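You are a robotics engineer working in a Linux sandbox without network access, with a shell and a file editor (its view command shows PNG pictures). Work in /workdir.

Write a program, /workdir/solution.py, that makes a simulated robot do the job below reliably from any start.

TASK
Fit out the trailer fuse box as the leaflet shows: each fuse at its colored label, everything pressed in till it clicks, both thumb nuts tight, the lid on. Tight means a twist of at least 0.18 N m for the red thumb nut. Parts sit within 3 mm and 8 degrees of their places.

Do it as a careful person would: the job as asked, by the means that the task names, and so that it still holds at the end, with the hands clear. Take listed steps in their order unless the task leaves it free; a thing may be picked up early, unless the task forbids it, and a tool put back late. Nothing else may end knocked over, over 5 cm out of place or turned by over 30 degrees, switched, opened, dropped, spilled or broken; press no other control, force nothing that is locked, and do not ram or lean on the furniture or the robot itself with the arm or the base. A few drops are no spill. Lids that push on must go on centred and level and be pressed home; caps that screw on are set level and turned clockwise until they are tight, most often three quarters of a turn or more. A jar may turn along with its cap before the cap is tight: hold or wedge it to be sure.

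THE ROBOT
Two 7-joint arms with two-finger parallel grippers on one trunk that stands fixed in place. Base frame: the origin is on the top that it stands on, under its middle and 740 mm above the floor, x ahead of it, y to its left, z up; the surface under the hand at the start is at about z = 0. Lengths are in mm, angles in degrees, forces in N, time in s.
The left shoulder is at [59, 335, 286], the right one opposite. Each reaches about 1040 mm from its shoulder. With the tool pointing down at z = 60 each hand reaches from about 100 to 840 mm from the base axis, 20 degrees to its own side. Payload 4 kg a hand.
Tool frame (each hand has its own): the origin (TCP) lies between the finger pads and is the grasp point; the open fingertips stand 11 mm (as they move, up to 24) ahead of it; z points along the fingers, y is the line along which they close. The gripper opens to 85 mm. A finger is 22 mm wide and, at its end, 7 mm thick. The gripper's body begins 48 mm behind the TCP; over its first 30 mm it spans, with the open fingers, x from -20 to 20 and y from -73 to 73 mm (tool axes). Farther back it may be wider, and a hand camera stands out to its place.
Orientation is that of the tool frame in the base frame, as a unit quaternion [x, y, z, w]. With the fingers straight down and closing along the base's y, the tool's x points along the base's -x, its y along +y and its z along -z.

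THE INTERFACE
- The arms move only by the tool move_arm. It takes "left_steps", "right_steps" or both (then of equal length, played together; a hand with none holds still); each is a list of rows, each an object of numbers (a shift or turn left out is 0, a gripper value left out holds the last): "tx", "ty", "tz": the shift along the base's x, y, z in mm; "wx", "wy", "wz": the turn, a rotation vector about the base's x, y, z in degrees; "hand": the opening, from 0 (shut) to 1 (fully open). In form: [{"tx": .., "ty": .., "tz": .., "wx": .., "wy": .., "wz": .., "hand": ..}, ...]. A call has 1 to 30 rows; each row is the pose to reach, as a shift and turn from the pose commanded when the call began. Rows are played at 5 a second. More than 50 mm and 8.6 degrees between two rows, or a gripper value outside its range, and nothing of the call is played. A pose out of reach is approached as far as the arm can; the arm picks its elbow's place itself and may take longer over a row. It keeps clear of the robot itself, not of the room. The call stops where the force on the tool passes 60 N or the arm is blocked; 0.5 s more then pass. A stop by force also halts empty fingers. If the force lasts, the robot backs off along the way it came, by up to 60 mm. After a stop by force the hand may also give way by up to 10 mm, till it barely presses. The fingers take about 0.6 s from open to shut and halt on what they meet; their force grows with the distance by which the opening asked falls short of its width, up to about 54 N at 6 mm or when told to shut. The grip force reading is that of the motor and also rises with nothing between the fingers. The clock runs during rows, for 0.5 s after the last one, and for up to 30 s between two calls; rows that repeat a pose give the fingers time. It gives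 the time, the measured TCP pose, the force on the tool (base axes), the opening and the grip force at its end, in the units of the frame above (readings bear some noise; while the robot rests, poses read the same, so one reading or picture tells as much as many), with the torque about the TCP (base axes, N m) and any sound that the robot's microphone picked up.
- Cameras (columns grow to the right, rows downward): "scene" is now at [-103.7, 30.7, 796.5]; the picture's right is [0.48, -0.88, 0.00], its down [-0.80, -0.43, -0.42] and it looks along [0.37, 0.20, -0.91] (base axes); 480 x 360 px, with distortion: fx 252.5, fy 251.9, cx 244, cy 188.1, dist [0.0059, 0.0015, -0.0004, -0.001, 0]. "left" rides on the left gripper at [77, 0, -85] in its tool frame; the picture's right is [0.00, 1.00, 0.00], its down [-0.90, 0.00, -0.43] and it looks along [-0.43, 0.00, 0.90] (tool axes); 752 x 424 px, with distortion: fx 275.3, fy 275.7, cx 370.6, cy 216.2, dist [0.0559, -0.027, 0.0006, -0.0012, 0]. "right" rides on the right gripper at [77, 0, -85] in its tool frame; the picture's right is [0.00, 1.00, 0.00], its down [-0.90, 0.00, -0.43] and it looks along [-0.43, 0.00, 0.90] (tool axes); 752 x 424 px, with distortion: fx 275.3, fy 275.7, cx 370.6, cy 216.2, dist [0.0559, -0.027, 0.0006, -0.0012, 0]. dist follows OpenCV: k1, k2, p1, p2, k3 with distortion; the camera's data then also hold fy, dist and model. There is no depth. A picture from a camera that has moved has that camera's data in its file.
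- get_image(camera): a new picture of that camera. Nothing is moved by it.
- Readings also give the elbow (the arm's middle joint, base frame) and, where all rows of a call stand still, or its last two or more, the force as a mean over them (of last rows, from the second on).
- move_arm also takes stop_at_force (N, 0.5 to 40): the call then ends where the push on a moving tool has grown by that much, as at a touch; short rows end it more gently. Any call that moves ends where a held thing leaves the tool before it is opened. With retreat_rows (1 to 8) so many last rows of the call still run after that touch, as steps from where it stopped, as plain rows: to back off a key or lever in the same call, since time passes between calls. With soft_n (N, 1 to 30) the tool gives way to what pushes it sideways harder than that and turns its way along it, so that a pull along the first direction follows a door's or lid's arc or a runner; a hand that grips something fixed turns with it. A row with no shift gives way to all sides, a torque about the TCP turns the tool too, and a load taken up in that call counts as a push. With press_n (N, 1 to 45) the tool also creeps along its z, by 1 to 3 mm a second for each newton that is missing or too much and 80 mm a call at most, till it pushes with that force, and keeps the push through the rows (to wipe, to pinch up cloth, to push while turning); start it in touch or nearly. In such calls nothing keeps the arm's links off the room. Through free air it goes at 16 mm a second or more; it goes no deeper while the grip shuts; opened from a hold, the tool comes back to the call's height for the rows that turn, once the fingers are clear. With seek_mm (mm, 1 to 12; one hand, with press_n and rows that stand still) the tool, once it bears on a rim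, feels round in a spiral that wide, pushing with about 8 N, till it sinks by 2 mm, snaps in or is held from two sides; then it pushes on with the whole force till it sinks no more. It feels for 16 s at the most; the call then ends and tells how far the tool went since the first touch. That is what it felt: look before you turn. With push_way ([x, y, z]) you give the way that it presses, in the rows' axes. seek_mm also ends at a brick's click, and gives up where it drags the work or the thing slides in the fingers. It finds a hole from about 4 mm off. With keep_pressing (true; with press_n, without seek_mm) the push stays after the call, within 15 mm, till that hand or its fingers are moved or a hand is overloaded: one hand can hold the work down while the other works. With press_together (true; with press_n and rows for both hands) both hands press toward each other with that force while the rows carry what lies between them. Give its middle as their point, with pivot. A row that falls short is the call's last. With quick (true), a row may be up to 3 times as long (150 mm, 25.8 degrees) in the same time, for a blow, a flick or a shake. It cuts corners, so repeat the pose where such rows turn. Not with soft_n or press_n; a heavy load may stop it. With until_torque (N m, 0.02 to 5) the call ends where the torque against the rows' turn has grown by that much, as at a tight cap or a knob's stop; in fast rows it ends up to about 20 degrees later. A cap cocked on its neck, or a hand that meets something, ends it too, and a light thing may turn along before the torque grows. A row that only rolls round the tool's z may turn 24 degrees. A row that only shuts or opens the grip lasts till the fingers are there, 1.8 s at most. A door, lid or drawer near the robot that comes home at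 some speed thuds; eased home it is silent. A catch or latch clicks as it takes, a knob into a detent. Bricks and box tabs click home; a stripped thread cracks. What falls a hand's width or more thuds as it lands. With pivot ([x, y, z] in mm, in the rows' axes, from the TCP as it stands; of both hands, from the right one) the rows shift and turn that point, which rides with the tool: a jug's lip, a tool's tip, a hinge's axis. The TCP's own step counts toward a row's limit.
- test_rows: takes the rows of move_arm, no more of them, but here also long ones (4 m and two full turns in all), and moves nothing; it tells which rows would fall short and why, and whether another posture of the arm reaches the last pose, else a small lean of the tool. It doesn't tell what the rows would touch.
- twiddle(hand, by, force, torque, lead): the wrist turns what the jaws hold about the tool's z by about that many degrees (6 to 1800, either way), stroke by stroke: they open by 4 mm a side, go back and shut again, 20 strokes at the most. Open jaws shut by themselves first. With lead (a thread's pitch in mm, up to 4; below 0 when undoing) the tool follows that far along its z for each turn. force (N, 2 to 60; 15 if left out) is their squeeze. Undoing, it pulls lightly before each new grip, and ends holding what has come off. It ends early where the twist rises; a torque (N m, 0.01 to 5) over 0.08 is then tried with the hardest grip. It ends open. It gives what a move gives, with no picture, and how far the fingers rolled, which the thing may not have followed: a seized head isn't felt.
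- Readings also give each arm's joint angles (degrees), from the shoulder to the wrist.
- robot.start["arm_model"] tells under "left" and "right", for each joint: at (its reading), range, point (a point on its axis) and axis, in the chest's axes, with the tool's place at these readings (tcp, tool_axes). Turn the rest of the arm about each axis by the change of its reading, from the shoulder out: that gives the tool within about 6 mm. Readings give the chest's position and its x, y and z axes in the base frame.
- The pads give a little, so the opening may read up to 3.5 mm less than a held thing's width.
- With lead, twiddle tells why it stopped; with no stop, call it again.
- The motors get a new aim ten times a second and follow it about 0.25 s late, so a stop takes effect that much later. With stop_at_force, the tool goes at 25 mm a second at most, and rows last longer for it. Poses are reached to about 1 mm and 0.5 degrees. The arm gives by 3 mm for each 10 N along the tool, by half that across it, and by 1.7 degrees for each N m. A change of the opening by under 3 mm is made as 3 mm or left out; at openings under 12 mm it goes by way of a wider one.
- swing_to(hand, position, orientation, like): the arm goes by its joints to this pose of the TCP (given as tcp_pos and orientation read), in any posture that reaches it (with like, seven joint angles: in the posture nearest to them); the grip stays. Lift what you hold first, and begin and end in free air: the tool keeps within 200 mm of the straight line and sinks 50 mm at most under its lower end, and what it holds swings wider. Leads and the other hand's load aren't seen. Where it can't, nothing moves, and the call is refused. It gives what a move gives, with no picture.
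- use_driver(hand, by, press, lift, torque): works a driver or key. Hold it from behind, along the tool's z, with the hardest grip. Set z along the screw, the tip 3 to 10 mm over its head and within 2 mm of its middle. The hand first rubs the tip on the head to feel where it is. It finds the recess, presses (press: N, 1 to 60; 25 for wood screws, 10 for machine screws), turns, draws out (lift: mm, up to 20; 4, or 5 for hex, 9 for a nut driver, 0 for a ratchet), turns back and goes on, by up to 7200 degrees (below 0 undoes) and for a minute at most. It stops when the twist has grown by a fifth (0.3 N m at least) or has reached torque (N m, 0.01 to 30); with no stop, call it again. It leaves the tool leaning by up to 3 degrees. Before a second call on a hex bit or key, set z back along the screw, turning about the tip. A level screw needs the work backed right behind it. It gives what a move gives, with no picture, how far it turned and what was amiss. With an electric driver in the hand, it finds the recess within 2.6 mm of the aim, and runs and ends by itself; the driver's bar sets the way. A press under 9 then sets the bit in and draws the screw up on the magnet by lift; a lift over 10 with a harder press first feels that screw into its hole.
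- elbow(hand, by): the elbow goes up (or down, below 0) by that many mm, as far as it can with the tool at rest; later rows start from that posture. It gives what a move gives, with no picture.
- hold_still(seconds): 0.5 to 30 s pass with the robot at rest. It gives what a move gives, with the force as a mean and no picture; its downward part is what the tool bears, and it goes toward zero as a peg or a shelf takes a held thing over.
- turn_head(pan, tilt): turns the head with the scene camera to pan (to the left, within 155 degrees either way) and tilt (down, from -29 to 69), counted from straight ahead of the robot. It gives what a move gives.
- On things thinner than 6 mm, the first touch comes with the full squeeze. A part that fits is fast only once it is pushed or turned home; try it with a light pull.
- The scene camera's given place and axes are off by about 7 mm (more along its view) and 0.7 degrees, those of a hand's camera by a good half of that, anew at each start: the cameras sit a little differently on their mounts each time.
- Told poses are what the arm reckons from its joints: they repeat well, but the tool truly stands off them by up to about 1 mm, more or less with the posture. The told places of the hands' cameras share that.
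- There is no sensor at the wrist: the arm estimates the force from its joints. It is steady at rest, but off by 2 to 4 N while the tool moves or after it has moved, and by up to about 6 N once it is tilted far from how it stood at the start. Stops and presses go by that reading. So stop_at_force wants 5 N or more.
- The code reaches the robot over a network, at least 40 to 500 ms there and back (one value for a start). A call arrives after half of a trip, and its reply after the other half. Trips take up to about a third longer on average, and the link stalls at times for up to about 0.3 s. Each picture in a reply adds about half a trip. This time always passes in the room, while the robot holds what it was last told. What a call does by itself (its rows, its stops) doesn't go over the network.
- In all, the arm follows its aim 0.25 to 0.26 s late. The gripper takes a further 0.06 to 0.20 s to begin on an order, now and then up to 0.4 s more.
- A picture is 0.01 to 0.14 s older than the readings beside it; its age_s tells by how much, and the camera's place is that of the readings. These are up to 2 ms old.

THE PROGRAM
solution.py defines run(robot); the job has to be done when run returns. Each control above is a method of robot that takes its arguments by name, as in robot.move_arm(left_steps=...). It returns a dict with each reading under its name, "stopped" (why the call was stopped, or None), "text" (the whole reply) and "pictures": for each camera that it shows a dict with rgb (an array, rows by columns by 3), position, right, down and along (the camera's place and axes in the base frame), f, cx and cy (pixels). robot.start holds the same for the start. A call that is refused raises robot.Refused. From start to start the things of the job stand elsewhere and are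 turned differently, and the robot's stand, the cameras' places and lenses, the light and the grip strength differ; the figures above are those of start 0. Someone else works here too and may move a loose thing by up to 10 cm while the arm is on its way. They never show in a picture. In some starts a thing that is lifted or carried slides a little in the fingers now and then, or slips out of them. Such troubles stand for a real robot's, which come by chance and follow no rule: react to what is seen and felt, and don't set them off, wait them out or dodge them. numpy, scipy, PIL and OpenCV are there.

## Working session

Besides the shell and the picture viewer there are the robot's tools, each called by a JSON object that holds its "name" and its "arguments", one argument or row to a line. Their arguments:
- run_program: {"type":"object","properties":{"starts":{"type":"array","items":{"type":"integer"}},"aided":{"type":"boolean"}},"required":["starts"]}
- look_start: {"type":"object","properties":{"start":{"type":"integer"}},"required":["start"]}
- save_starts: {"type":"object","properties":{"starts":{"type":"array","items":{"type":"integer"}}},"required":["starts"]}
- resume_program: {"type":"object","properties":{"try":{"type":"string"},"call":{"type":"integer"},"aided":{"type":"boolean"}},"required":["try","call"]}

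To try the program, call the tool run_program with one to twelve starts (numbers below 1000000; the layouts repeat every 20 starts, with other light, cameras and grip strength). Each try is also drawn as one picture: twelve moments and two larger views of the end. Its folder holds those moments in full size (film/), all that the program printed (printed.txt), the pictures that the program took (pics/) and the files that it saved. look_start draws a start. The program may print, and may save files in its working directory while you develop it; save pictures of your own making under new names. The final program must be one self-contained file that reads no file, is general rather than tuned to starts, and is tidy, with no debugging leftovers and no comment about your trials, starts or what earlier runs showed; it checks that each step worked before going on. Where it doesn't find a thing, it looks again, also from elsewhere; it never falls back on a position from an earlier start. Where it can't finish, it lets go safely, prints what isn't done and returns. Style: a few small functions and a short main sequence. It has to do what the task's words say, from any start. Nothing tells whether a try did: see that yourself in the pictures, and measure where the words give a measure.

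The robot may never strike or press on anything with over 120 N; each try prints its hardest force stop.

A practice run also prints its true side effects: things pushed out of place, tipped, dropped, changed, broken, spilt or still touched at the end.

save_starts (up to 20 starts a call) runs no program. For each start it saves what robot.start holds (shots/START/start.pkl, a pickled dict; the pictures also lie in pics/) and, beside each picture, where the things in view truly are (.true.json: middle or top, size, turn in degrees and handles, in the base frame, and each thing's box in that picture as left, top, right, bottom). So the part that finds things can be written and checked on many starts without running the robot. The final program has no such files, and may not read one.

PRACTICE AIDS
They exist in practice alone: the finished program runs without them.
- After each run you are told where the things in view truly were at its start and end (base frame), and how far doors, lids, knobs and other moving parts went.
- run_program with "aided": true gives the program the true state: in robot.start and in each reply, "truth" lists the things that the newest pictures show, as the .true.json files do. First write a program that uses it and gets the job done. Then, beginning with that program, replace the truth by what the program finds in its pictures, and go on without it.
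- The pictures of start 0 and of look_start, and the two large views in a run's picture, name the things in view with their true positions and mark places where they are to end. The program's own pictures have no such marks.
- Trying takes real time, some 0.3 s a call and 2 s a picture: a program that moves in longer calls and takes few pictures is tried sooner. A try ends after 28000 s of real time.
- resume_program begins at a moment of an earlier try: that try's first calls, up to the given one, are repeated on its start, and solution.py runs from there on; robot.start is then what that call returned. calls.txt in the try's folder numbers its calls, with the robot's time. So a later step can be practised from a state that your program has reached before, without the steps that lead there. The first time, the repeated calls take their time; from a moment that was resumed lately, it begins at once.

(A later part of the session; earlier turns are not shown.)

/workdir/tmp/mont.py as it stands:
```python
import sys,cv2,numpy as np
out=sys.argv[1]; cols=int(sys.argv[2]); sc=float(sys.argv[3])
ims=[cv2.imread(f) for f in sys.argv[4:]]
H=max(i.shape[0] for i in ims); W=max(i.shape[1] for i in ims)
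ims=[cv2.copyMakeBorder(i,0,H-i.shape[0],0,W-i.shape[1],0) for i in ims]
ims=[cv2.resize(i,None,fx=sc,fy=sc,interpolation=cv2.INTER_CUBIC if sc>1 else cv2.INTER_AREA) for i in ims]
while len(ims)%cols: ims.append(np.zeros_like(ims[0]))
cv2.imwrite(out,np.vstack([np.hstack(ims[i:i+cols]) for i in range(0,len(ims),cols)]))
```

{"name": "run_program", "arguments": {
  "starts": [319],
  "aided": true
}}

```text
start 319: the program ran to its end; ended at 250 s after 74 calls; force stops 0; side effects: none; picture: runs/056_start319/film.png
truly, at the start (base frame, mm): main fuse middle [139.0, -12.0, 29.0], turned -45.0 degrees; green blade fuse middle [102.0, -124.0, 27.0], turned -135.0 degrees; yellow blade fuse middle [166.0, -124.0, 27.0], turned -135.0 degrees; circuit breaker middle [101.0, -189.0, 32.0], turned -135.0 degrees; orange blade fuse middle [255.0, -10.0, 7.0], turned 69.0 degrees; blue blade fuse middle [199.0, -91.0, 27.0], turned -135.0 degrees; red blade fuse middle [167.0, -59.0, 27.0], turned -135.0 degrees; orange blade fuse middle [397.0, 3.0, 5.0], turned -33.0 degrees; yellow blade fuse middle [134.0, -92.0, 27.0], turned -135.0 degrees; green blade fuse middle [246.0, -231.0, 5.0], turned 121.0 degrees; circuit breaker middle [69.0, -157.0, 32.0], turned -135.0 degrees; plug-in relay middle [-8.0, -175.0, 14.0], turned 32.0 degrees; turn signal flasher middle [37.0, -217.0, 14.0], turned -102.0 degrees; plug-in relay middle [193.0, 145.0, 14.0], turned -43.0 degrees; plug-in relay middle [95.0, 53.0, 14.0], turned 58.0 degrees; red thumb nut middle [76.0, -76.0, 32.0], turned -135.0 degrees
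truly, at the end (base frame, mm): main fuse middle [139.0, -12.0, 29.0], turned -45.0 degrees; green blade fuse middle [102.0, -124.0, 27.0], turned -135.0 degrees; yellow blade fuse middle [166.0, -124.0, 27.0], turned -135.0 degrees; circuit breaker middle [101.0, -189.0, 32.0], turned -135.0 degrees; orange blade fuse middle [255.0, -10.0, 7.0], turned 69.0 degrees; blue blade fuse middle [199.0, -91.0, 27.0], turned -135.0 degrees; red blade fuse middle [167.0, -59.0, 27.0], turned -135.0 degrees; orange blade fuse middle [397.0, 3.0, 5.0], turned -33.0 degrees; yellow blade fuse middle [134.0, -92.0, 27.0], turned -135.0 degrees; green blade fuse middle [246.0, -231.0, 5.0], turned 121.0 degrees; circuit breaker middle [69.0, -157.0, 32.0], turned -135.0 degrees; plug-in relay middle [-8.0, -175.0, 14.0], turned 32.0 degrees; turn signal flasher middle [37.0, -217.0, 14.0], turned -102.0 degrees; plug-in relay middle [193.0, 145.0, 14.0], turned -43.0 degrees; plug-in relay middle [95.0, 53.0, 14.0], turned 58.0 degrees; red thumb nut middle [76.0, -76.0, 32.0], turned -135.0 degrees
```

```bash
cd /workdir && cp old/solution_055.py solution.py; R=runs/056_start319; awk '/^STEP 0/{p=1} p' $R/log.txt | sed 's/  */ /g' | awk '/^ \(/{printf "%s", $0; next} {print ""; printf "%s", $0}' | cut -c1-1500; python tmp/mont.py tmp/m.png 4 1 $R/s0.png $R/s1.png $R/s2.png $R/s3.png
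```

```text
STEP 0 relay at (47, 78) call 58 clock 172.1 cpu 58
leaflet (479.7,11.3,0.0 y-43 t62)
 > travel ('right', '(290.0,-600.0,330.0 y10 t180)')
 #59 203s move_ r n1 -> [ 101.5 -114.6 200.1] F [-1.4 -1. -0.8] w 85.2 
 #60 210s swing r n0 -> [ 290.1 -599.6 330. ] F [-1.7 0. 0.7] w 85.2 
 #61 210s move_ r n1 -> [ 290.2 -599.4 329.9] F [-1.6 0. 0.7] w 85.2 
from [-49.3 6.4 0.6 95.5 -0.2 78.1 59.8] to [ 84.4 22.8 -0. 86.6 0. 70.6 135.6] (290.0,-600.0,330.0 y10 t180) 30 (290.0,-600.0,330.0 y10 t180) 30 (310.3,-585.9,328.4 y16 t180) 30 (329.7,-570.2,326.8 y22 t180) 30 (348.1,-553.1,325.1 y29 t180) 30 (365.5,-534.6,323.4 y35 t180) 30 (381.6,-514.7,321.7 y41 t180) 30 (396.4,-493.6,320.0 y47 t180) 30 (409.8,-471.3,318.2 y53 t180) 30 (421.7,-447.9,316.4 y59 t180) 30 (432.1,-423.5,314.6 y66 t180) 30 (440.7,-398.3,312.7 y72 t180) 30 (447.7,-372.3,310.8 y78 t180) 30 (452.8,-345.7,308.9 y84 t180) 30 (456.1,-318.6,307.0 y90 t180) 30 (457.5,-291.1,305.0 y96 t180) 30 (457.0,-263.4,303.0 y103 t180) 30 (454.5,-235.5,301.0 y109 t180) 22 (450.0,-207.7,298.9 y115 t180) 16 (443.5,-180.1,296.9 y121 t180) 21 (435.1,-152.8,294.8 y127 t180) 30 (424.7,-125.9,292.6 y134 t180) 30 (412.4,-99.7,290.5 y140 t180) 30 (398.1,-74.2,288.3 y146 t180) 30 (382.0,-49.6,286.1 y152 t180) 30 (364.1,-26.0,283.8 y158 t180) 30 (344.5,-3.5,281.6 y164 t180) 30 (323.2,17.6,279.3 y171 t180) 30 (300.3,37.4,277.0 y177 t180) 30 (275.9,55.6,274.6 y-177 t180) 30 (250.2,72.1,272.2 y-171 t180) 30 (223.2,87.0,269.9 y-165 t180) 30 (195.0,100.0,267.4 y-159 t180) 30 (165.8,111.0,265.0 y-152 t180) 30 (135.7,120.1,262.5 y-146 t180) 30 (104.9,127.1,260.0 y-140 t180) 30 (104.9,127.1,110.8 y-140 t180) 30 (104.9,127.1,110.8 y-140 t180) 30
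 > travel ('right', '(104.9,127.1,110.8 y-140 t180)')
 #63 218s swing r n0 -> [104.6 126.9 259.7] F [-0.5 -1.9 1.1] w 85.2 
 #64 220s move_ r n5 -> [105.4 126.6 110.4] F [-1.1 -0.8 1.7] w 85.2 
at [ 81.5 33.6 -3.9 100.2 3. 46.4 133.3]
from [ 81.5 33.6 -3.9 100.2 3. 46.4 133.3] to [85. 38.6 -0. 89.4 -0. 52. 55. ] (104.9,127.1,110.8 y-140 t180) 30 (104.9,127.1,110.8 y-140 t180) 30 (104.9,129.6,110.8 y-144 t180) 30 (104.9,132.2,110.9 y-148 t180) 30 (104.9,134.7,110.9 y-151 t180) 30 (104.9,137.2,111.0 y-155 t180) 30 (104.9,139.7,111.0 y-159 t180) 30 (104.9,142.2,111.0 y-163 t180) 30 (104.9,144.6,111.1 y-167 t180) 30 (104.9,147.1,111.1 y-170 t180) 30 (104.9,149.6,111.1 y-174 t180) 30 (104.8,152.0,111.1 y-178 t180) 30 (104.8,154.4,111.2 y178 t180) 30 (104.8,156.9,111.2 y174 t180) 30 (104.8,159.3,111.2 y170 t180) 30 (104.7,161.7,111.2 y167 t180) 30 (104.7,164.1,111.2 y163 t180) 30 (104.6,166.5,111.3 y159 t180) 30 (104.6,168.9,111.3 y155 t180) 30 (104.5,171.3,111.3 y151 t180) 30 (104.5,173.6,111.3 y148 t180) 30 (104.4,176.0,111.3 y144 t180) 30 (104.4,178.3,111.3 y140 t180) 30 (104.4,178.3,111.3 y140 t180) 30 (104.4,178.3,111.3 y140 t180) 30
 > travel ('right', '(104.4,178.3,111.3 y140 t180)')
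 #66 225s swing r n0 -> [104.3 178.4 111.3] F [-1.9 -1. 1. ] w 85.2 
 #67 226s move_ r n1 -> [104.4 178.4 111.3] F [-1.9 -1. 1.1] w 85.2 
at [83.9 38.8 -1.5 89.2 1.2 52.2 54.4]
from [83.9 38.8 -1.5 89.2 1.2 52.2 54.4] to [ 76.5 21.2 -0. 123.7 0. 35.1 -96.5] (104.4,178.3,111.3 y140 t180) 30 (104.4,178.3,111.3 y140 t180) 30 (106.0,174.0,111.5 y136 t180) 30 (107.6,169.7,111.7 y132 t180) 30 (109.1,165.3,111.8 y127 t180) 30 (110.6,160.9,112.0 y123 t180) 30 (112.0,156.4,112.1 y119 t180) 30 (113.5,151.9,112.3 y115 t180) 30 (114.9,147.4,112.4 y111 t180) 30 (116.2,142.9,112.5 y106 t180) 30 (117.5,138.3,112.6 y102 t180) 30 (118.8,133.7,112.7 y98 t180) 30 (120.0,129.0,112.8 y94 t180) 30 (121.2,124.3,112.9 y89 t180) 30 (122.3,119.6,112.9 y85 t180) 30 (123.5,114.9,113.0 y81 t180) 30 (124.5,110.1,113.0 y77 t180) 30 (125.6,105.3,113.1 y73 t180) 30 (126.6,100.5,113.1 y68 t180) 30 (127.5,95.7,113.1 y64 t180) 30 (128.4,90.8,113.1 y60 t180) 30 (129.3,85.9,113.1 y56 t180) 30 (130.1,80.9,113.1 y52 t180) 30 (130.9,76.0,113.1 y47 t180) 30 (131.6,71.0,113.1 y43 t180) 30 (132.3,66.0,113.1 y39 t180) 30 (133.0,61.0,113.0 y35 t180) 30 (133.6,55.9,112.9 y31 t180) 30 (134.2,50.8,112.9 y26 t180) 30 (134.7,45.7,112.8 y22 t180) 30 (135.2,40.6,112.7 y18 t180) 30 (135.6,35.5,112.6 y14 t180) 30 (136.0,30.3,112.5 y9 t180) 30 (136.4,25.1,112.4 y5 t180) 30 (136.7,19.9,112.3 y1 t180) 30 (137.0,14.7,112.1 y-3 t180) 30 (137.2,9.5,112.0 y-7 t180) 30 (137.4,4.2,111.8 y-12 t180) 30 (137.5,-1.0,111.7 y-16 t180) 30 (137.6,-6.3,111.5 y-20 t180) 30 (172.5,139.5,111.5 y-20 t180) 30 (172.5,139.5,111.5 y-20 t180) 30
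 > travel ('right', '(172.5,139.5,111.5 y-20 t180)')
 #69 236s swing r n0 -> [137.5 -6.2 111.4] F [-2.6 -0.3 0.5] w 85.2 
 #70 238s move_ r n5 -> [173. 139.9 111.6] F [-1.4 -1.1 0.8] w 85.2 
at [ 77.4 35.7 1.7 95.4 -1.4 48.9 -94.9]
 > travel ('right', '(290.0,-600.0,330.0 y10 t180)')
 #72 240s move_ r n4 -> [172.6 139. 260.6] F [-0.5 -1.2 0. ] w 85.2 
 #73 249s swing r n0 -> [ 290.2 -600.2 329.7] F [-1.3 0.5 0.3] w 85.2 
 #74 250s move_ r n1 -> [ 290.3 -600.2 329.7] F [-1.3 0.5 0.3] w 85.2 
END call 74 clock 249.9 cpu 62
```

View /workdir/tmp/m.png

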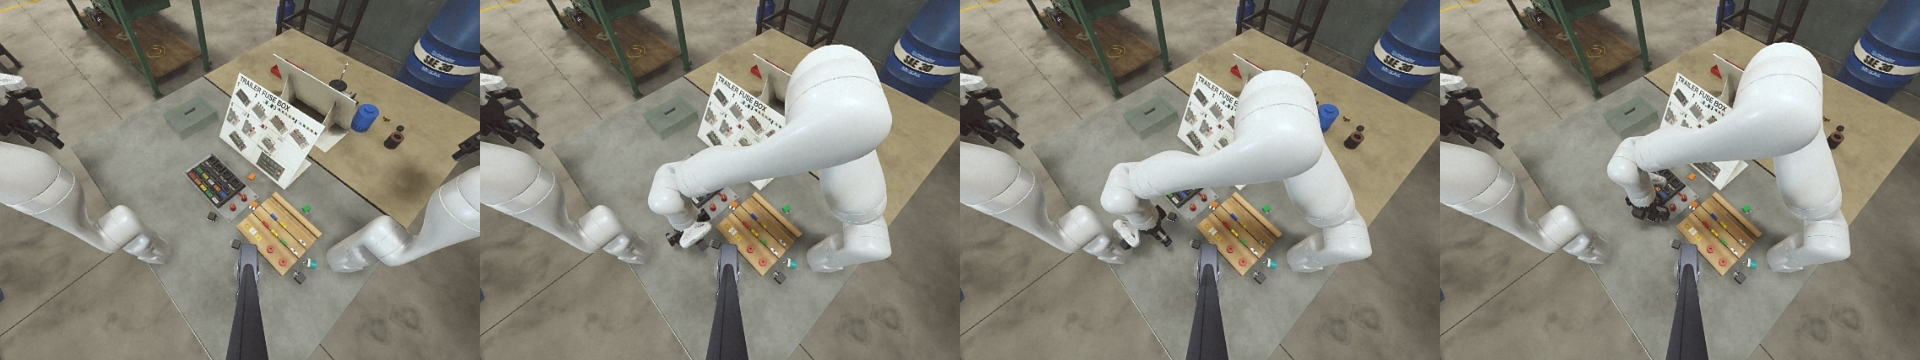

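```bash
cd /workdir && cat > solution.py <<'E'
import cv2
def run(robot):
    for k in ('clock','left_tcp_pos','left_joint angles','right_tcp_pos','right_joint angles','right_force','right_gripper_width','heard'):
        print(k, robot.start.get(k))
    cv2.imwrite('s.png', robot.get_image(camera='scene')['pictures']['scene']['rgb'][..., ::-1])
E
```

```text
(no output)
```

{"name": "resume_program", "arguments": {
  "try": "055_start319",
  "call": 603,
  "aided": true
}}

```text
start 319: the program ran to its end; ended at 1203 s after 1 calls; force stops 0; side effects: none; picture: runs/057_start319/film.png
truly, at the start (base frame, mm): main fuse middle [139.0, -12.0, 29.0], turned -45.0 degrees; green blade fuse middle [102.0, -124.0, 27.0], turned -135.0 degrees; yellow blade fuse middle [166.0, -124.0, 27.0], turned -135.0 degrees; circuit breaker middle [101.0, -189.0, 32.0], turned -135.0 degrees; orange blade fuse middle [255.0, -10.0, 7.0], turned 69.0 degrees; blue blade fuse middle [199.0, -91.0, 27.0], turned -135.0 degrees; red blade fuse middle [167.0, -59.0, 27.0], turned -135.0 degrees; orange blade fuse middle [397.0, 3.0, 5.0], turned -33.0 degrees; yellow blade fuse middle [134.0, -92.0, 27.0], turned -135.0 degrees; green blade fuse middle [246.0, -231.0, 5.0], turned 121.0 degrees; circuit breaker middle [69.0, -157.0, 32.0], turned -135.0 degrees; plug-in relay middle [-8.0, -175.0, 14.0], turned 32.0 degrees; turn signal flasher middle [37.0, -217.0, 14.0], turned -102.0 degrees; plug-in relay middle [193.0, 145.0, 14.0], turned -43.0 degrees; plug-in relay middle [95.0, 53.0, 14.0], turned 58.0 degrees; red thumb nut middle [76.0, -76.0, 32.0], turned -135.0 degrees
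truly, at the end (base frame, mm): main fuse middle [139.0, -12.0, 29.0], turned -45.0 degrees; green blade fuse middle [420.0, 217.0, 40.0], turned 45.0 degrees; yellow blade fuse middle [166.0, -124.0, 27.0], turned -135.0 degrees; circuit breaker middle [101.0, -189.0, 32.0], turned -135.0 degrees; orange blade fuse middle [131.0, 148.0, 5.0], turned 119.0 degrees; blue blade fuse middle [307.0, 103.0, 40.0], turned -135.0 degrees; red blade fuse middle [391.0, 245.0, 40.0], turned -135.0 degrees; orange blade fuse middle [335.0, 132.0, 40.0], turned 45.0 degrees; green blade fuse middle [246.0, -231.0, 5.0], turned 121.0 degrees; circuit breaker middle [363.0, 160.0, 45.0], turned -135.0 degrees; plug-in relay middle [456.0, 179.0, 44.0], turned -135.0 degrees; turn signal flasher middle [418.0, 142.0, 45.0], turned -135.0 degrees; plug-in relay middle [381.0, 105.0, 43.0], turned -135.0 degrees; plug-in relay middle [345.0, 68.0, 43.0], turned -135.0 degrees; red thumb nut middle [76.0, -76.0, 32.0], turned -135.0 degrees; red thumb nut middle [33.0, -118.0, 32.0], turned -135.0 degrees
clock 1202.5
left_tcp_pos [289.7, 599.8, 330.2]
left_joint angles [-47.2, 6.4, 3.0, 95.3, -0.5, 78.4, 60.4]
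right_tcp_pos [290.4, -600.2, 330.2]
right_joint angles [-46.4, 6.4, 3.7, 95.3, -0.3, 78.3, 60.3]
right_force [-0.6, -0.4, 0.9]
right_gripper_width 85.2
heard None
```

{"name": "resume_program", "arguments": {
  "try": "055_start319",
  "call": 604,
  "aided": true
}}

```text
start 319: the program ran to its end; ended at 1210 s after 1 calls; force stops 0; side effects: none; picture: runs/058_start319/film.png
truly, at the start (base frame, mm): main fuse middle [139.0, -12.0, 29.0], turned -45.0 degrees; green blade fuse middle [102.0, -124.0, 27.0], turned -135.0 degrees; yellow blade fuse middle [166.0, -124.0, 27.0], turned -135.0 degrees; circuit breaker middle [101.0, -189.0, 32.0], turned -135.0 degrees; orange blade fuse middle [255.0, -10.0, 7.0], turned 69.0 degrees; blue blade fuse middle [199.0, -91.0, 27.0], turned -135.0 degrees; red blade fuse middle [167.0, -59.0, 27.0], turned -135.0 degrees; orange blade fuse middle [397.0, 3.0, 5.0], turned -33.0 degrees; yellow blade fuse middle [134.0, -92.0, 27.0], turned -135.0 degrees; green blade fuse middle [246.0, -231.0, 5.0], turned 121.0 degrees; circuit breaker middle [69.0, -157.0, 32.0], turned -135.0 degrees; plug-in relay middle [-8.0, -175.0, 14.0], turned 32.0 degrees; turn signal flasher middle [37.0, -217.0, 14.0], turned -102.0 degrees; plug-in relay middle [193.0, 145.0, 14.0], turned -43.0 degrees; plug-in relay middle [95.0, 53.0, 14.0], turned 58.0 degrees; red thumb nut middle [76.0, -76.0, 32.0], turned -135.0 degrees
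truly, at the end (base frame, mm): main fuse middle [139.0, -12.0, 29.0], turned -45.0 degrees; green blade fuse middle [420.0, 217.0, 40.0], turned 45.0 degrees; yellow blade fuse middle [166.0, -124.0, 27.0], turned -135.0 degrees; circuit breaker middle [101.0, -189.0, 32.0], turned -135.0 degrees; orange blade fuse middle [131.0, 148.0, 5.0], turned 119.0 degrees; blue blade fuse middle [307.0, 103.0, 40.0], turned -135.0 degrees; red blade fuse middle [391.0, 245.0, 40.0], turned -135.0 degrees; orange blade fuse middle [335.0, 132.0, 40.0], turned 45.0 degrees; yellow blade fuse middle [392.0, 188.0, 40.0], turned 45.0 degrees; green blade fuse middle [246.0, -231.0, 5.0], turned 121.0 degrees; circuit breaker middle [363.0, 160.0, 45.0], turned -135.0 degrees; plug-in relay middle [456.0, 179.0, 44.0], turned -135.0 degrees; turn signal flasher middle [418.0, 142.0, 45.0], turned -135.0 degrees; plug-in relay middle [381.0, 105.0, 43.0], turned -135.0 degrees; plug-in relay middle [345.0, 68.0, 43.0], turned -135.0 degrees; red thumb nut middle [76.0, -76.0, 32.0], turned -135.0 degrees
clock 1209.7
left_tcp_pos [289.7, 599.8, 330.2]
left_joint angles [-47.2, 6.4, 3.0, 95.3, -0.5, 78.4, 60.4]
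right_tcp_pos [103.7, 127.4, 259.9]
right_joint angles [81.5, 23.1, -4.3, 86.3, 1.8, 70.8, 134.1]
right_force [-1.6, -1.5, 0.7]
right_gripper_width 85.2
heard None
```

```bash
cd /workdir && cp old/solution_055.py solution.py; python tmp/mont.py tmp/m.png 2 1.4 runs/057_start319/s.png runs/058_start319/s.png
```

```text
(no output)
```

View /workdir/tmp/m.png

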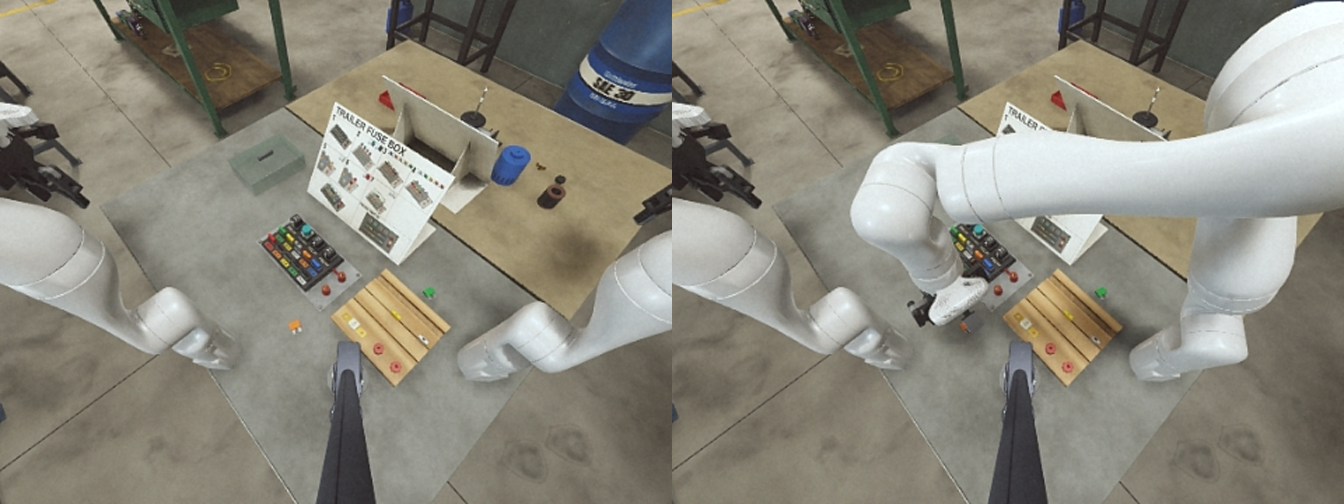

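```bash
cd /workdir && P=runs/055_start319/pics && python tmp/mont.py tmp/m.png 2 1 $P/641_left.png $P/658_right.png $P/661_right.png $P/664_right.png
```

```text
(no output)
```

View /workdir/tmp/m.png

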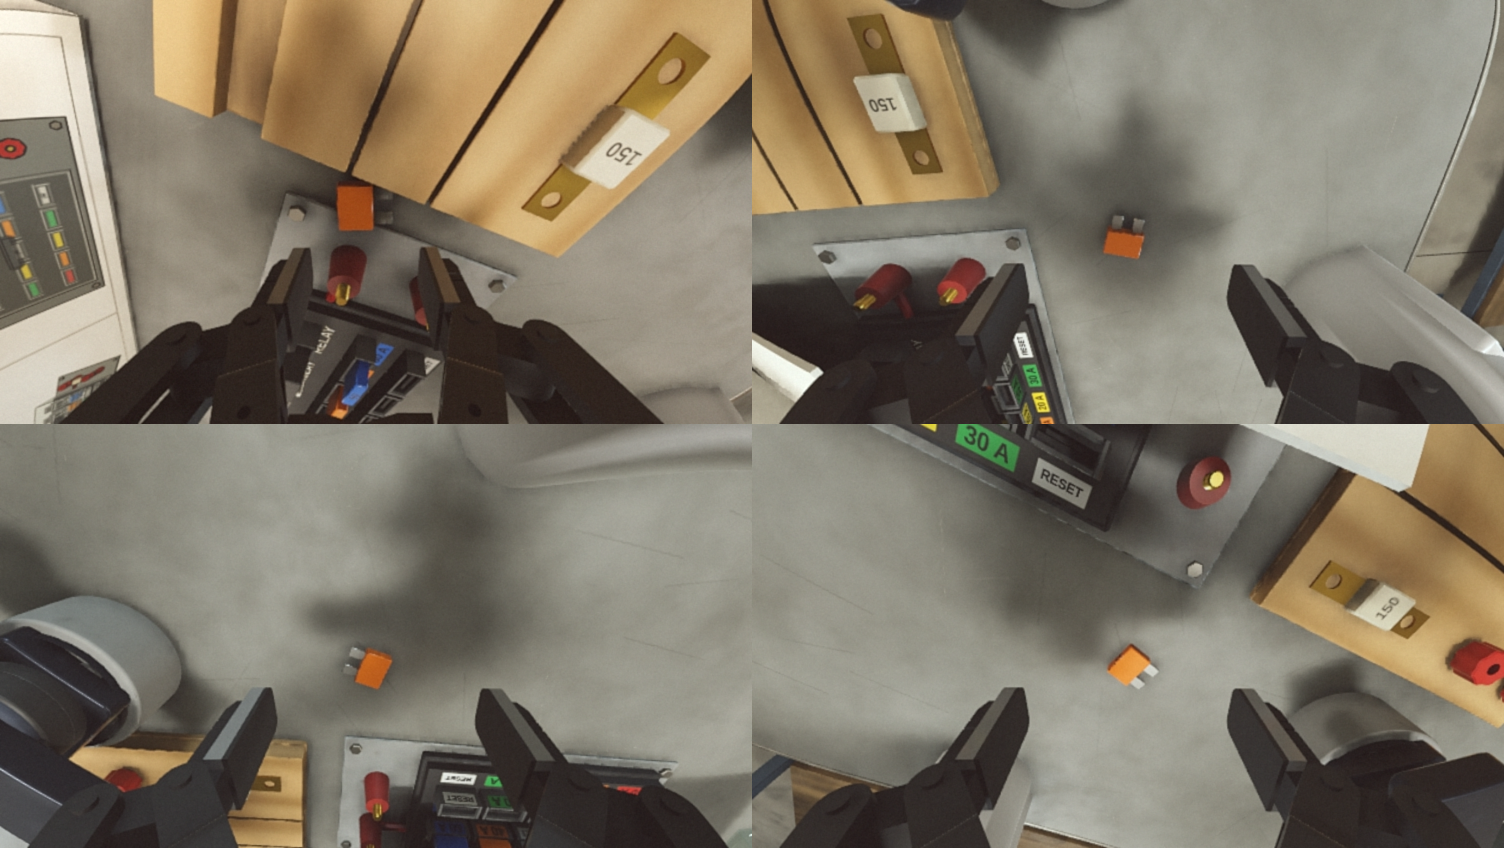

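```bash
cd /workdir && cp runs/057_start319/solution.py solution.py
```

```text
(no output)
```

{"name": "resume_program", "arguments": {
  "try": "055_start319",
  "call": 608,
  "aided": true
}}

```text
start 319: the program ran to its end; ended at 1218 s after 1 calls; force stops 0; side effects: none; picture: runs/059_start319/film.png
truly, at the start (base frame, mm): main fuse middle [139.0, -12.0, 29.0], turned -45.0 degrees; green blade fuse middle [102.0, -124.0, 27.0], turned -135.0 degrees; yellow blade fuse middle [166.0, -124.0, 27.0], turned -135.0 degrees; circuit breaker middle [101.0, -189.0, 32.0], turned -135.0 degrees; orange blade fuse middle [255.0, -10.0, 7.0], turned 69.0 degrees; blue blade fuse middle [199.0, -91.0, 27.0], turned -135.0 degrees; red blade fuse middle [167.0, -59.0, 27.0], turned -135.0 degrees; orange blade fuse middle [397.0, 3.0, 5.0], turned -33.0 degrees; yellow blade fuse middle [134.0, -92.0, 27.0], turned -135.0 degrees; green blade fuse middle [246.0, -231.0, 5.0], turned 121.0 degrees; circuit breaker middle [69.0, -157.0, 32.0], turned -135.0 degrees; plug-in relay middle [-8.0, -175.0, 14.0], turned 32.0 degrees; turn signal flasher middle [37.0, -217.0, 14.0], turned -102.0 degrees; plug-in relay middle [193.0, 145.0, 14.0], turned -43.0 degrees; plug-in relay middle [95.0, 53.0, 14.0], turned 58.0 degrees; red thumb nut middle [76.0, -76.0, 32.0], turned -135.0 degrees
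truly, at the end (base frame, mm): main fuse middle [139.0, -12.0, 29.0], turned -45.0 degrees; green blade fuse middle [420.0, 217.0, 40.0], turned 45.0 degrees; yellow blade fuse middle [166.0, -124.0, 27.0], turned -135.0 degrees; circuit breaker middle [101.0, -189.0, 32.0], turned -135.0 degrees; orange blade fuse middle [131.0, 148.0, 5.0], turned 119.0 degrees; blue blade fuse middle [307.0, 103.0, 40.0], turned -135.0 degrees; red blade fuse middle [391.0, 245.0, 40.0], turned -135.0 degrees; orange blade fuse middle [335.0, 132.0, 40.0], turned 45.0 degrees; yellow blade fuse middle [392.0, 188.0, 40.0], turned 45.0 degrees; green blade fuse middle [246.0, -231.0, 5.0], turned 121.0 degrees; circuit breaker middle [363.0, 160.0, 45.0], turned -135.0 degrees; plug-in relay middle [456.0, 179.0, 44.0], turned -135.0 degrees; turn signal flasher middle [418.0, 142.0, 45.0], turned -135.0 degrees; plug-in relay middle [381.0, 105.0, 43.0], turned -135.0 degrees; plug-in relay middle [345.0, 68.0, 43.0], turned -135.0 degrees; red thumb nut middle [76.0, -76.0, 32.0], turned -135.0 degrees
clock 1217.4
left_tcp_pos [289.7, 599.8, 330.2]
left_joint angles [-47.2, 6.4, 3.0, 95.3, -0.5, 78.4, 60.4]
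right_tcp_pos [104.4, 178.9, 111.7]
right_joint angles [83.6, 38.8, -2.0, 89.0, 1.5, 52.3, 53.9]
right_force [-2.6, -1.3, 1.3]
right_gripper_width 85.2
heard None
```

{"name": "resume_program", "arguments": {
  "try": "055_start319",
  "call": 610,
  "aided": true
}}

```text
start 319: the program ran to its end; ended at 1227 s after 1 calls; force stops 0; side effects: none; picture: runs/060_start319/film.png
truly, at the start (base frame, mm): main fuse middle [139.0, -12.0, 29.0], turned -45.0 degrees; green blade fuse middle [102.0, -124.0, 27.0], turned -135.0 degrees; yellow blade fuse middle [166.0, -124.0, 27.0], turned -135.0 degrees; circuit breaker middle [101.0, -189.0, 32.0], turned -135.0 degrees; orange blade fuse middle [255.0, -10.0, 7.0], turned 69.0 degrees; blue blade fuse middle [199.0, -91.0, 27.0], turned -135.0 degrees; red blade fuse middle [167.0, -59.0, 27.0], turned -135.0 degrees; orange blade fuse middle [397.0, 3.0, 5.0], turned -33.0 degrees; yellow blade fuse middle [134.0, -92.0, 27.0], turned -135.0 degrees; green blade fuse middle [246.0, -231.0, 5.0], turned 121.0 degrees; circuit breaker middle [69.0, -157.0, 32.0], turned -135.0 degrees; plug-in relay middle [-8.0, -175.0, 14.0], turned 32.0 degrees; turn signal flasher middle [37.0, -217.0, 14.0], turned -102.0 degrees; plug-in relay middle [193.0, 145.0, 14.0], turned -43.0 degrees; plug-in relay middle [95.0, 53.0, 14.0], turned 58.0 degrees; red thumb nut middle [76.0, -76.0, 32.0], turned -135.0 degrees
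truly, at the end (base frame, mm): main fuse middle [139.0, -12.0, 29.0], turned -45.0 degrees; green blade fuse middle [420.0, 217.0, 40.0], turned 45.0 degrees; yellow blade fuse middle [166.0, -124.0, 27.0], turned -135.0 degrees; circuit breaker middle [101.0, -189.0, 32.0], turned -135.0 degrees; orange blade fuse middle [131.0, 148.0, 5.0], turned 119.0 degrees; blue blade fuse middle [307.0, 103.0, 40.0], turned -135.0 degrees; red blade fuse middle [391.0, 245.0, 40.0], turned -135.0 degrees; orange blade fuse middle [335.0, 132.0, 40.0], turned 45.0 degrees; yellow blade fuse middle [392.0, 188.0, 40.0], turned 45.0 degrees; green blade fuse middle [246.0, -231.0, 5.0], turned 121.0 degrees; circuit breaker middle [363.0, 160.0, 45.0], turned -135.0 degrees; plug-in relay middle [456.0, 179.0, 44.0], turned -135.0 degrees; turn signal flasher middle [418.0, 142.0, 45.0], turned -135.0 degrees; plug-in relay middle [381.0, 105.0, 43.0], turned -135.0 degrees; plug-in relay middle [345.0, 68.0, 43.0], turned -135.0 degrees; red thumb nut middle [76.0, -76.0, 32.0], turned -135.0 degrees
clock 1226.5
left_tcp_pos [289.7, 599.8, 330.2]
left_joint angles [-47.2, 6.4, 3.0, 95.3, -0.5, 78.4, 60.4]
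right_tcp_pos [137.9, -6.6, 112.6]
right_joint angles [76.4, 20.9, 0.3, 123.9, -0.2, 35.0, -95.8]
right_force [-1.4, 1.2, 0.4]
right_gripper_width 85.2
heard None
```

```bash
cd /workdir && cp old/solution_055.py solution.py; python tmp/mont.py tmp/m.png 2 1.2 runs/059_start319/s.png runs/060_start319/s.png
```

```text
(no output)
```

View /workdir/tmp/m.png

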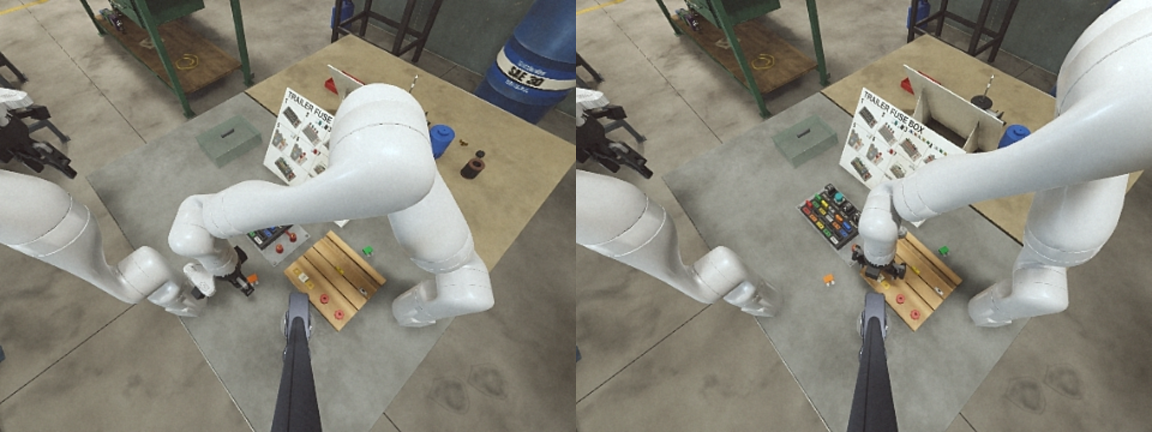

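```bash
cd /workdir && ls && wc -l src/*.py && cat src/a_geom.py
```

```text
base.py
build.sh
cfg.py
core.py
dbg.py
dev
ev
exp1.py
exp2.py
explore.py
lg
old
pics
rec.py
runs
shots
solution.py
src
start0
tmp
  181 src/a_geom.py
  299 src/b_see.py
  160 src/c_arm.py
  146 src/d_bench.py
  184 src/e_find.py
  369 src/f_handle.py
  203 src/g_job.py
 1542 total
"""Fits out the trailer fuse box: relays, blade fuses, main fuse, thumb nuts and lid.

Lengths are in mm and angles in degrees; poses are 4 x 4 matrices in the base frame.
"""
from collections import Counter, defaultdict
from contextlib import suppress
from dataclasses import dataclass, replace
from functools import lru_cache
from itertools import islice, product
from operator import itemgetter

import cv2
import numpy as np
from numpy.linalg import inv, norm
from scipy.optimize import least_squares
from scipy.spatial.transform import Rotation


class Trouble(Exception):
    """A step did not work out."""


# ---------------------------------------------------------------- geometry

def shift(x=0., y=0., z=0.):
    pose = np.eye(4)
    pose[:3, 3] = x, y, z
    return pose


def turn(x=0., y=0., z=0.):
    pose = np.eye(4)
    pose[:3, :3] = cv2.Rodrigues(np.radians([x, y, z], dtype=float))[0]
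    return pose


def apply(pose, points):
    return np.asarray(points) @ pose[:3, :3].T + pose[:3, 3]


def flat(x, y, yaw, z=0.):
    return shift(x, y, z) @ turn(z=yaw)


def heading_of(pose):
    return np.degrees(np.arctan2(pose[1, 0], pose[0, 0]))


def difference(start, end):
    """The shift and the rotation vector, in base axes, that lead from one pose to another."""
    return end[:3, 3] - start[:3, 3], Rotation.from_matrix(end[:3, :3] @ start[:3, :3].T).as_rotvec(degrees=True)


def displaced(pose, move, rotation=(0, 0, 0)):
    """The pose shifted, and turned about its own origin, along the base axes."""
    return shift(*pose[:3, 3] + move) @ turn(*rotation) @ shift(*-pose[:3, 3]) @ pose


DOWN = turn(y=180)


@dataclass
class Solid:
    """An upright box or cylinder of one paint."""
    paint: str
    x: float
    y: float
    bottom: float
    top: float
    length: float
    width: float = None

    def __post_init__(self):
        self.round = self.width is None
        if self.round:
            angles = np.radians(np.arange(0, 360, 22.5))
            outline = np.c_[np.cos(angles), np.sin(angles)] * self.length * .506
        else:
            outline = np.array([(1, 1), (-1, 1), (-1, -1), (1, -1)]) * (self.length / 2, self.width / 2)
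        self.outline = outline + (self.x, self.y)
        self.middle = np.array([self.x, self.y, (self.bottom + self.top) / 2])
        self.half = np.array([self.length, self.width or self.length, self.top - self.bottom]) / 2
        sides = np.roll(outline, -1, 0) - outline
        outward = np.c_[sides[:, 1], -sides[:, 0], 0 * sides[:, 0]] / norm(sides, axis=1)[:, None]
        self.normals = np.r_[outward, [(0, 0, -1), (0, 0, 1)]]
        self.offsets = np.r_[(outward[:, :2] * self.outline).sum(1), -self.bottom, self.top]

    def hides(self, points, eye):
        depth = self.offsets - .15 - points @ self.normals.T
        rate = (eye - points) @ self.normals.T + 1e-9
        enter = np.where(rate < 0, depth / rate, 0).max(1).clip(0)
        return enter < np.where(rate > 0, depth / rate, 1).min(1)


class Shape:
    """Solids that belong together, with sample points on their edges and faces."""

    def __init__(self, spacing, *solids):
        self.solids, edges, faces = solids, [], []

        def between(a, b, spacing):
            count = max(round(norm(np.subtract(b, a)) / spacing), 1)
            return np.linspace(a, b, 2 * count + 1)[1::2]

        for s in solids:
            paint = list(PAINTS).index(s.paint)
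            for i, (a, b) in enumerate(zip(s.outline, np.roll(s.outline, -1, 0))):
                side, before = s.normals[i], s.normals[:-2][i - 1]
                lines = [([*a, s.bottom], [*b, s.bottom], s.normals[-2], False), ([*a, s.top], [*b, s.top], s.normals[-1], False),
                         ([*a, s.bottom], [*a, s.top], before, s.round)]
                for start, end, other, smooth in lines:
                    if norm(np.subtract(end, start)) > spacing / 4:
                        edges += [[*p, *side, *other, paint, smooth] for p in between(start, end, spacing)]
                if s.top - s.bottom > spacing / 2 and (i % 2 or not s.round):
                    faces += [[*p, z, *side, paint] for p in between(a, b, 2 * spacing) for z in between(s.bottom, s.top, 2 * spacing)]
            spread = s.half[:2] * (.75 if s.round else 1)
            faces += [[s.x + x, s.y + y, z, 0, 0, up, paint] for x, y in product(*(between(-h, h, 2 * spacing) for h in spread))
                      for z, up in ((s.bottom, -1), (s.top, 1))]
        self.edges, self.faces = np.array(edges), np.array(faces)
        corners = np.array([s.middle + sign * s.half for s in solids for sign in (-1, 1)])
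        self.middles, self.halves, self.rounds = (np.array([getattr(s, name) for s in solids]) for name in ("middle", "half", "round"))
        self.middle, self.half, self.top = (corners.max(0) + corners.min(0)) / 2, np.ptp(corners, axis=0) / 2, corners[:, 2].max()

    def gap(self, balls, pose):
        """The least distance, up to 30 mm, between the shape at a pose and some balls (x, y, z, radius)."""
        points, radii = (balls[:, :3] - pose[:3, 3]) @ pose[:3, :3], balls[:, 3]
        close = (abs(points - self.middle) - self.half).max(1) < radii + 30
        offsets = abs(points[close, None] - self.middles)
        beyond = offsets - self.halves
        across = np.where(self.rounds, norm(offsets[..., :2], axis=2) - self.halves[:, 0], beyond[..., :2].max(2))
        return (np.maximum(across, beyond[..., 2]) - radii[close, None]).min(initial=30)

    def balls(self, pose):
        return np.pad(apply(pose, self.edges[::3, :3]), ((0, 0), (0, 1)))

    def visible(self, points, eye):
        return ~np.any([s.hides(points, eye) for s in self.solids], axis=0)


# ---------------------------------------------------------------- the things of the job

PAINTS = {"table": (130, 130, 130), "dark": (56, 53, 55), "white": (215, 213, 208), "metal": (150, 150, 152), "mirror": (150, 150, 152),
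          "wood": (185, 147, 111), "red": (190, 80, 80), "orange": (215, 125, 60), "yellow": (179, 156, 55), "green": (71, 125, 75),
          "blue": (68, 96, 185), "teal": (73, 136, 142), "glass": (112, 128, 122)}

# A plug-in part has its origin under the middle of its body, z toward its top and its key toward -x.
BLADES = [Solid("metal", 0, y, -12, 0, 1.6, 8) for y in (-8, 8)]
PINS = [Solid("metal", x, y, -12, 0, 1, 6) for x, y in ((-8, 0), (8, 0), (0, -7.4), (0, 7.4))]
SHAPES = {colour: Shape(3, Solid(colour, 0, 0, 0, 21, 9, 29), *BLADES) for colour in ("red", "orange", "yellow", "green", "blue")}
SHAPES["breaker"] = Shape(3, Solid("mirror", 0, 0, 0, 28, 9, 29), Solid("dark", 0, 0, 28, 31, 5, 9), *BLADES)
SHAPES["relay"] = Shape(3, Solid("dark", 0, 0, 0, 27, 28, 28), Solid("white", -15.5, 0, 0, 27, 3, 4), *PINS)
SHAPES["flasher"] = Shape(3, Solid("white", 0, 0, 0, 7, 28, 28), Solid("white", -15.25, 0, .5, 7, 2.5, 3.6), Solid("teal", 0, 0, 7, 31, 26), *PINS)
SHAPES["main fuse"] = Shape(3, Solid("white", 0, 0, 1.2, 13, 22, 28), Solid("mirror", 0, 0, 0, 1.2, 18, 83))
SHAPES["nut"] = Shape(3, Solid("red", 0, 0, 4, 19, 25.5), Solid("yellow", 0, 0, 0, 4, 17), *[Solid("dark", 0, 0, z, z + .1, 8) for z in (-.1, 19)])
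SHAPES["lid"] = Shape(5, Solid("glass", 0, 0, 0, 58, 156, 223), Solid("dark", 0, 0, 58, 76, 12, 59))
BODIES = {shape: Shape(3, *shape.solids[:-2]) for shape in SHAPES.values() if shape.solids[-1] is BLADES[-1]}
RESTS = dict.fromkeys(SHAPES, [turn(y=tilt) for tilt in (0, 45, 90, 130, 180)] + [turn(x=45), turn(x=90)])
RESTS["nut"] = RESTS["main fuse"] = [turn(y=tilt) for tilt in (0, 90, 180)]
RESTS["relay"] = RESTS["flasher"] = [turn(y=tilt) @ turn(z=roll)
                                     for tilt, roll in ((0, 0), (180, 0), (90, 0), (90, 90), (90, 270), (90, 167), (90, 193), (98, 180))]

# The box has x toward its relay sockets; rows are listed from its left (+y) to its right.
SOCKETS = list(zip(("relay", "flasher", "relay", "relay"), [(47, y) for y in (78, 26, -26, -78)]))
HOLDERS = list(zip(("green", "yellow", "breaker", "orange", "blue", "red", "orange", "yellow", "green", "breaker"),
                   product((-6, -47), (80, 40, 0, -40, -80))))
STUDS = [(31, -150), (-31, -150)]
BOX = Shape(4.5, Solid("mirror", 0, -30, 0, 4, 170, 308), Solid("dark", 0, 0, 4, 12, 156, 224), Solid("dark", 0, 0, 12, 22, 148, 216),
            *[Solid(kind if kind in PAINTS else "white", x - 18.1, y, 22, 22.3, 12.3, 30.35) for kind, (x, y) in HOLDERS],
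            *[Solid("dark", x, y, 22, 40, 16, 36) for _, (x, y) in HOLDERS], *[Solid("dark", x, y, 22, 40, 35, 35) for _, (x, y) in SOCKETS],
            *[Solid("red", x, y, 4, 30, 21) for x, y in STUDS], *[Solid("metal", x, y, 30, 41, 6) for x, y in STUDS])
FUSES = [kind for kind, shape in SHAPES.items() if shape in BODIES]
RACK_PLACES = ([(FUSES, x, y) for x, y in product((-25, 20), range(-92, 93, 46))]
               + [(["main fuse"], -78, 60), (["nut"], -78, -30), (["nut"], -78, -90)])
RACK = Shape(10, Solid("wood", 0, 0, 0, 10, 220, 240), Solid("wood", -23, 0, 10, 22, 174, 240), Solid("wood", 98, 0, 10, 22, 24, 240),
             *[Solid("dark", x, 0, 22, 22.1, 2.5, 240) for x in (-25, 20)])
LEAFLET = Shape(15, Solid("white", 149, 0, -2, 0, 298, 421))
LEAFLET_LEAN = turn(y=-62)
LEAFLET_AND_STAND = Shape(500, Solid("white", 150, 0, -180, 0, 304, 425))
CABLE = Shape(500, Solid("red", 31, -125, 4, 14, 8, 34))
TRUNK = Shape(500, Solid("dark", 0, 0, 0, 70, 92), Solid("dark", -5, 0, 70, 115, 135, 64), Solid("dark", -20, 0, 115, 350, 70, 50),
              Solid("dark", -55, 0, 350, 850, 90, 50), *[Solid("white", 60, y, 0, 340, 105) for y in (-330, 330)])
```

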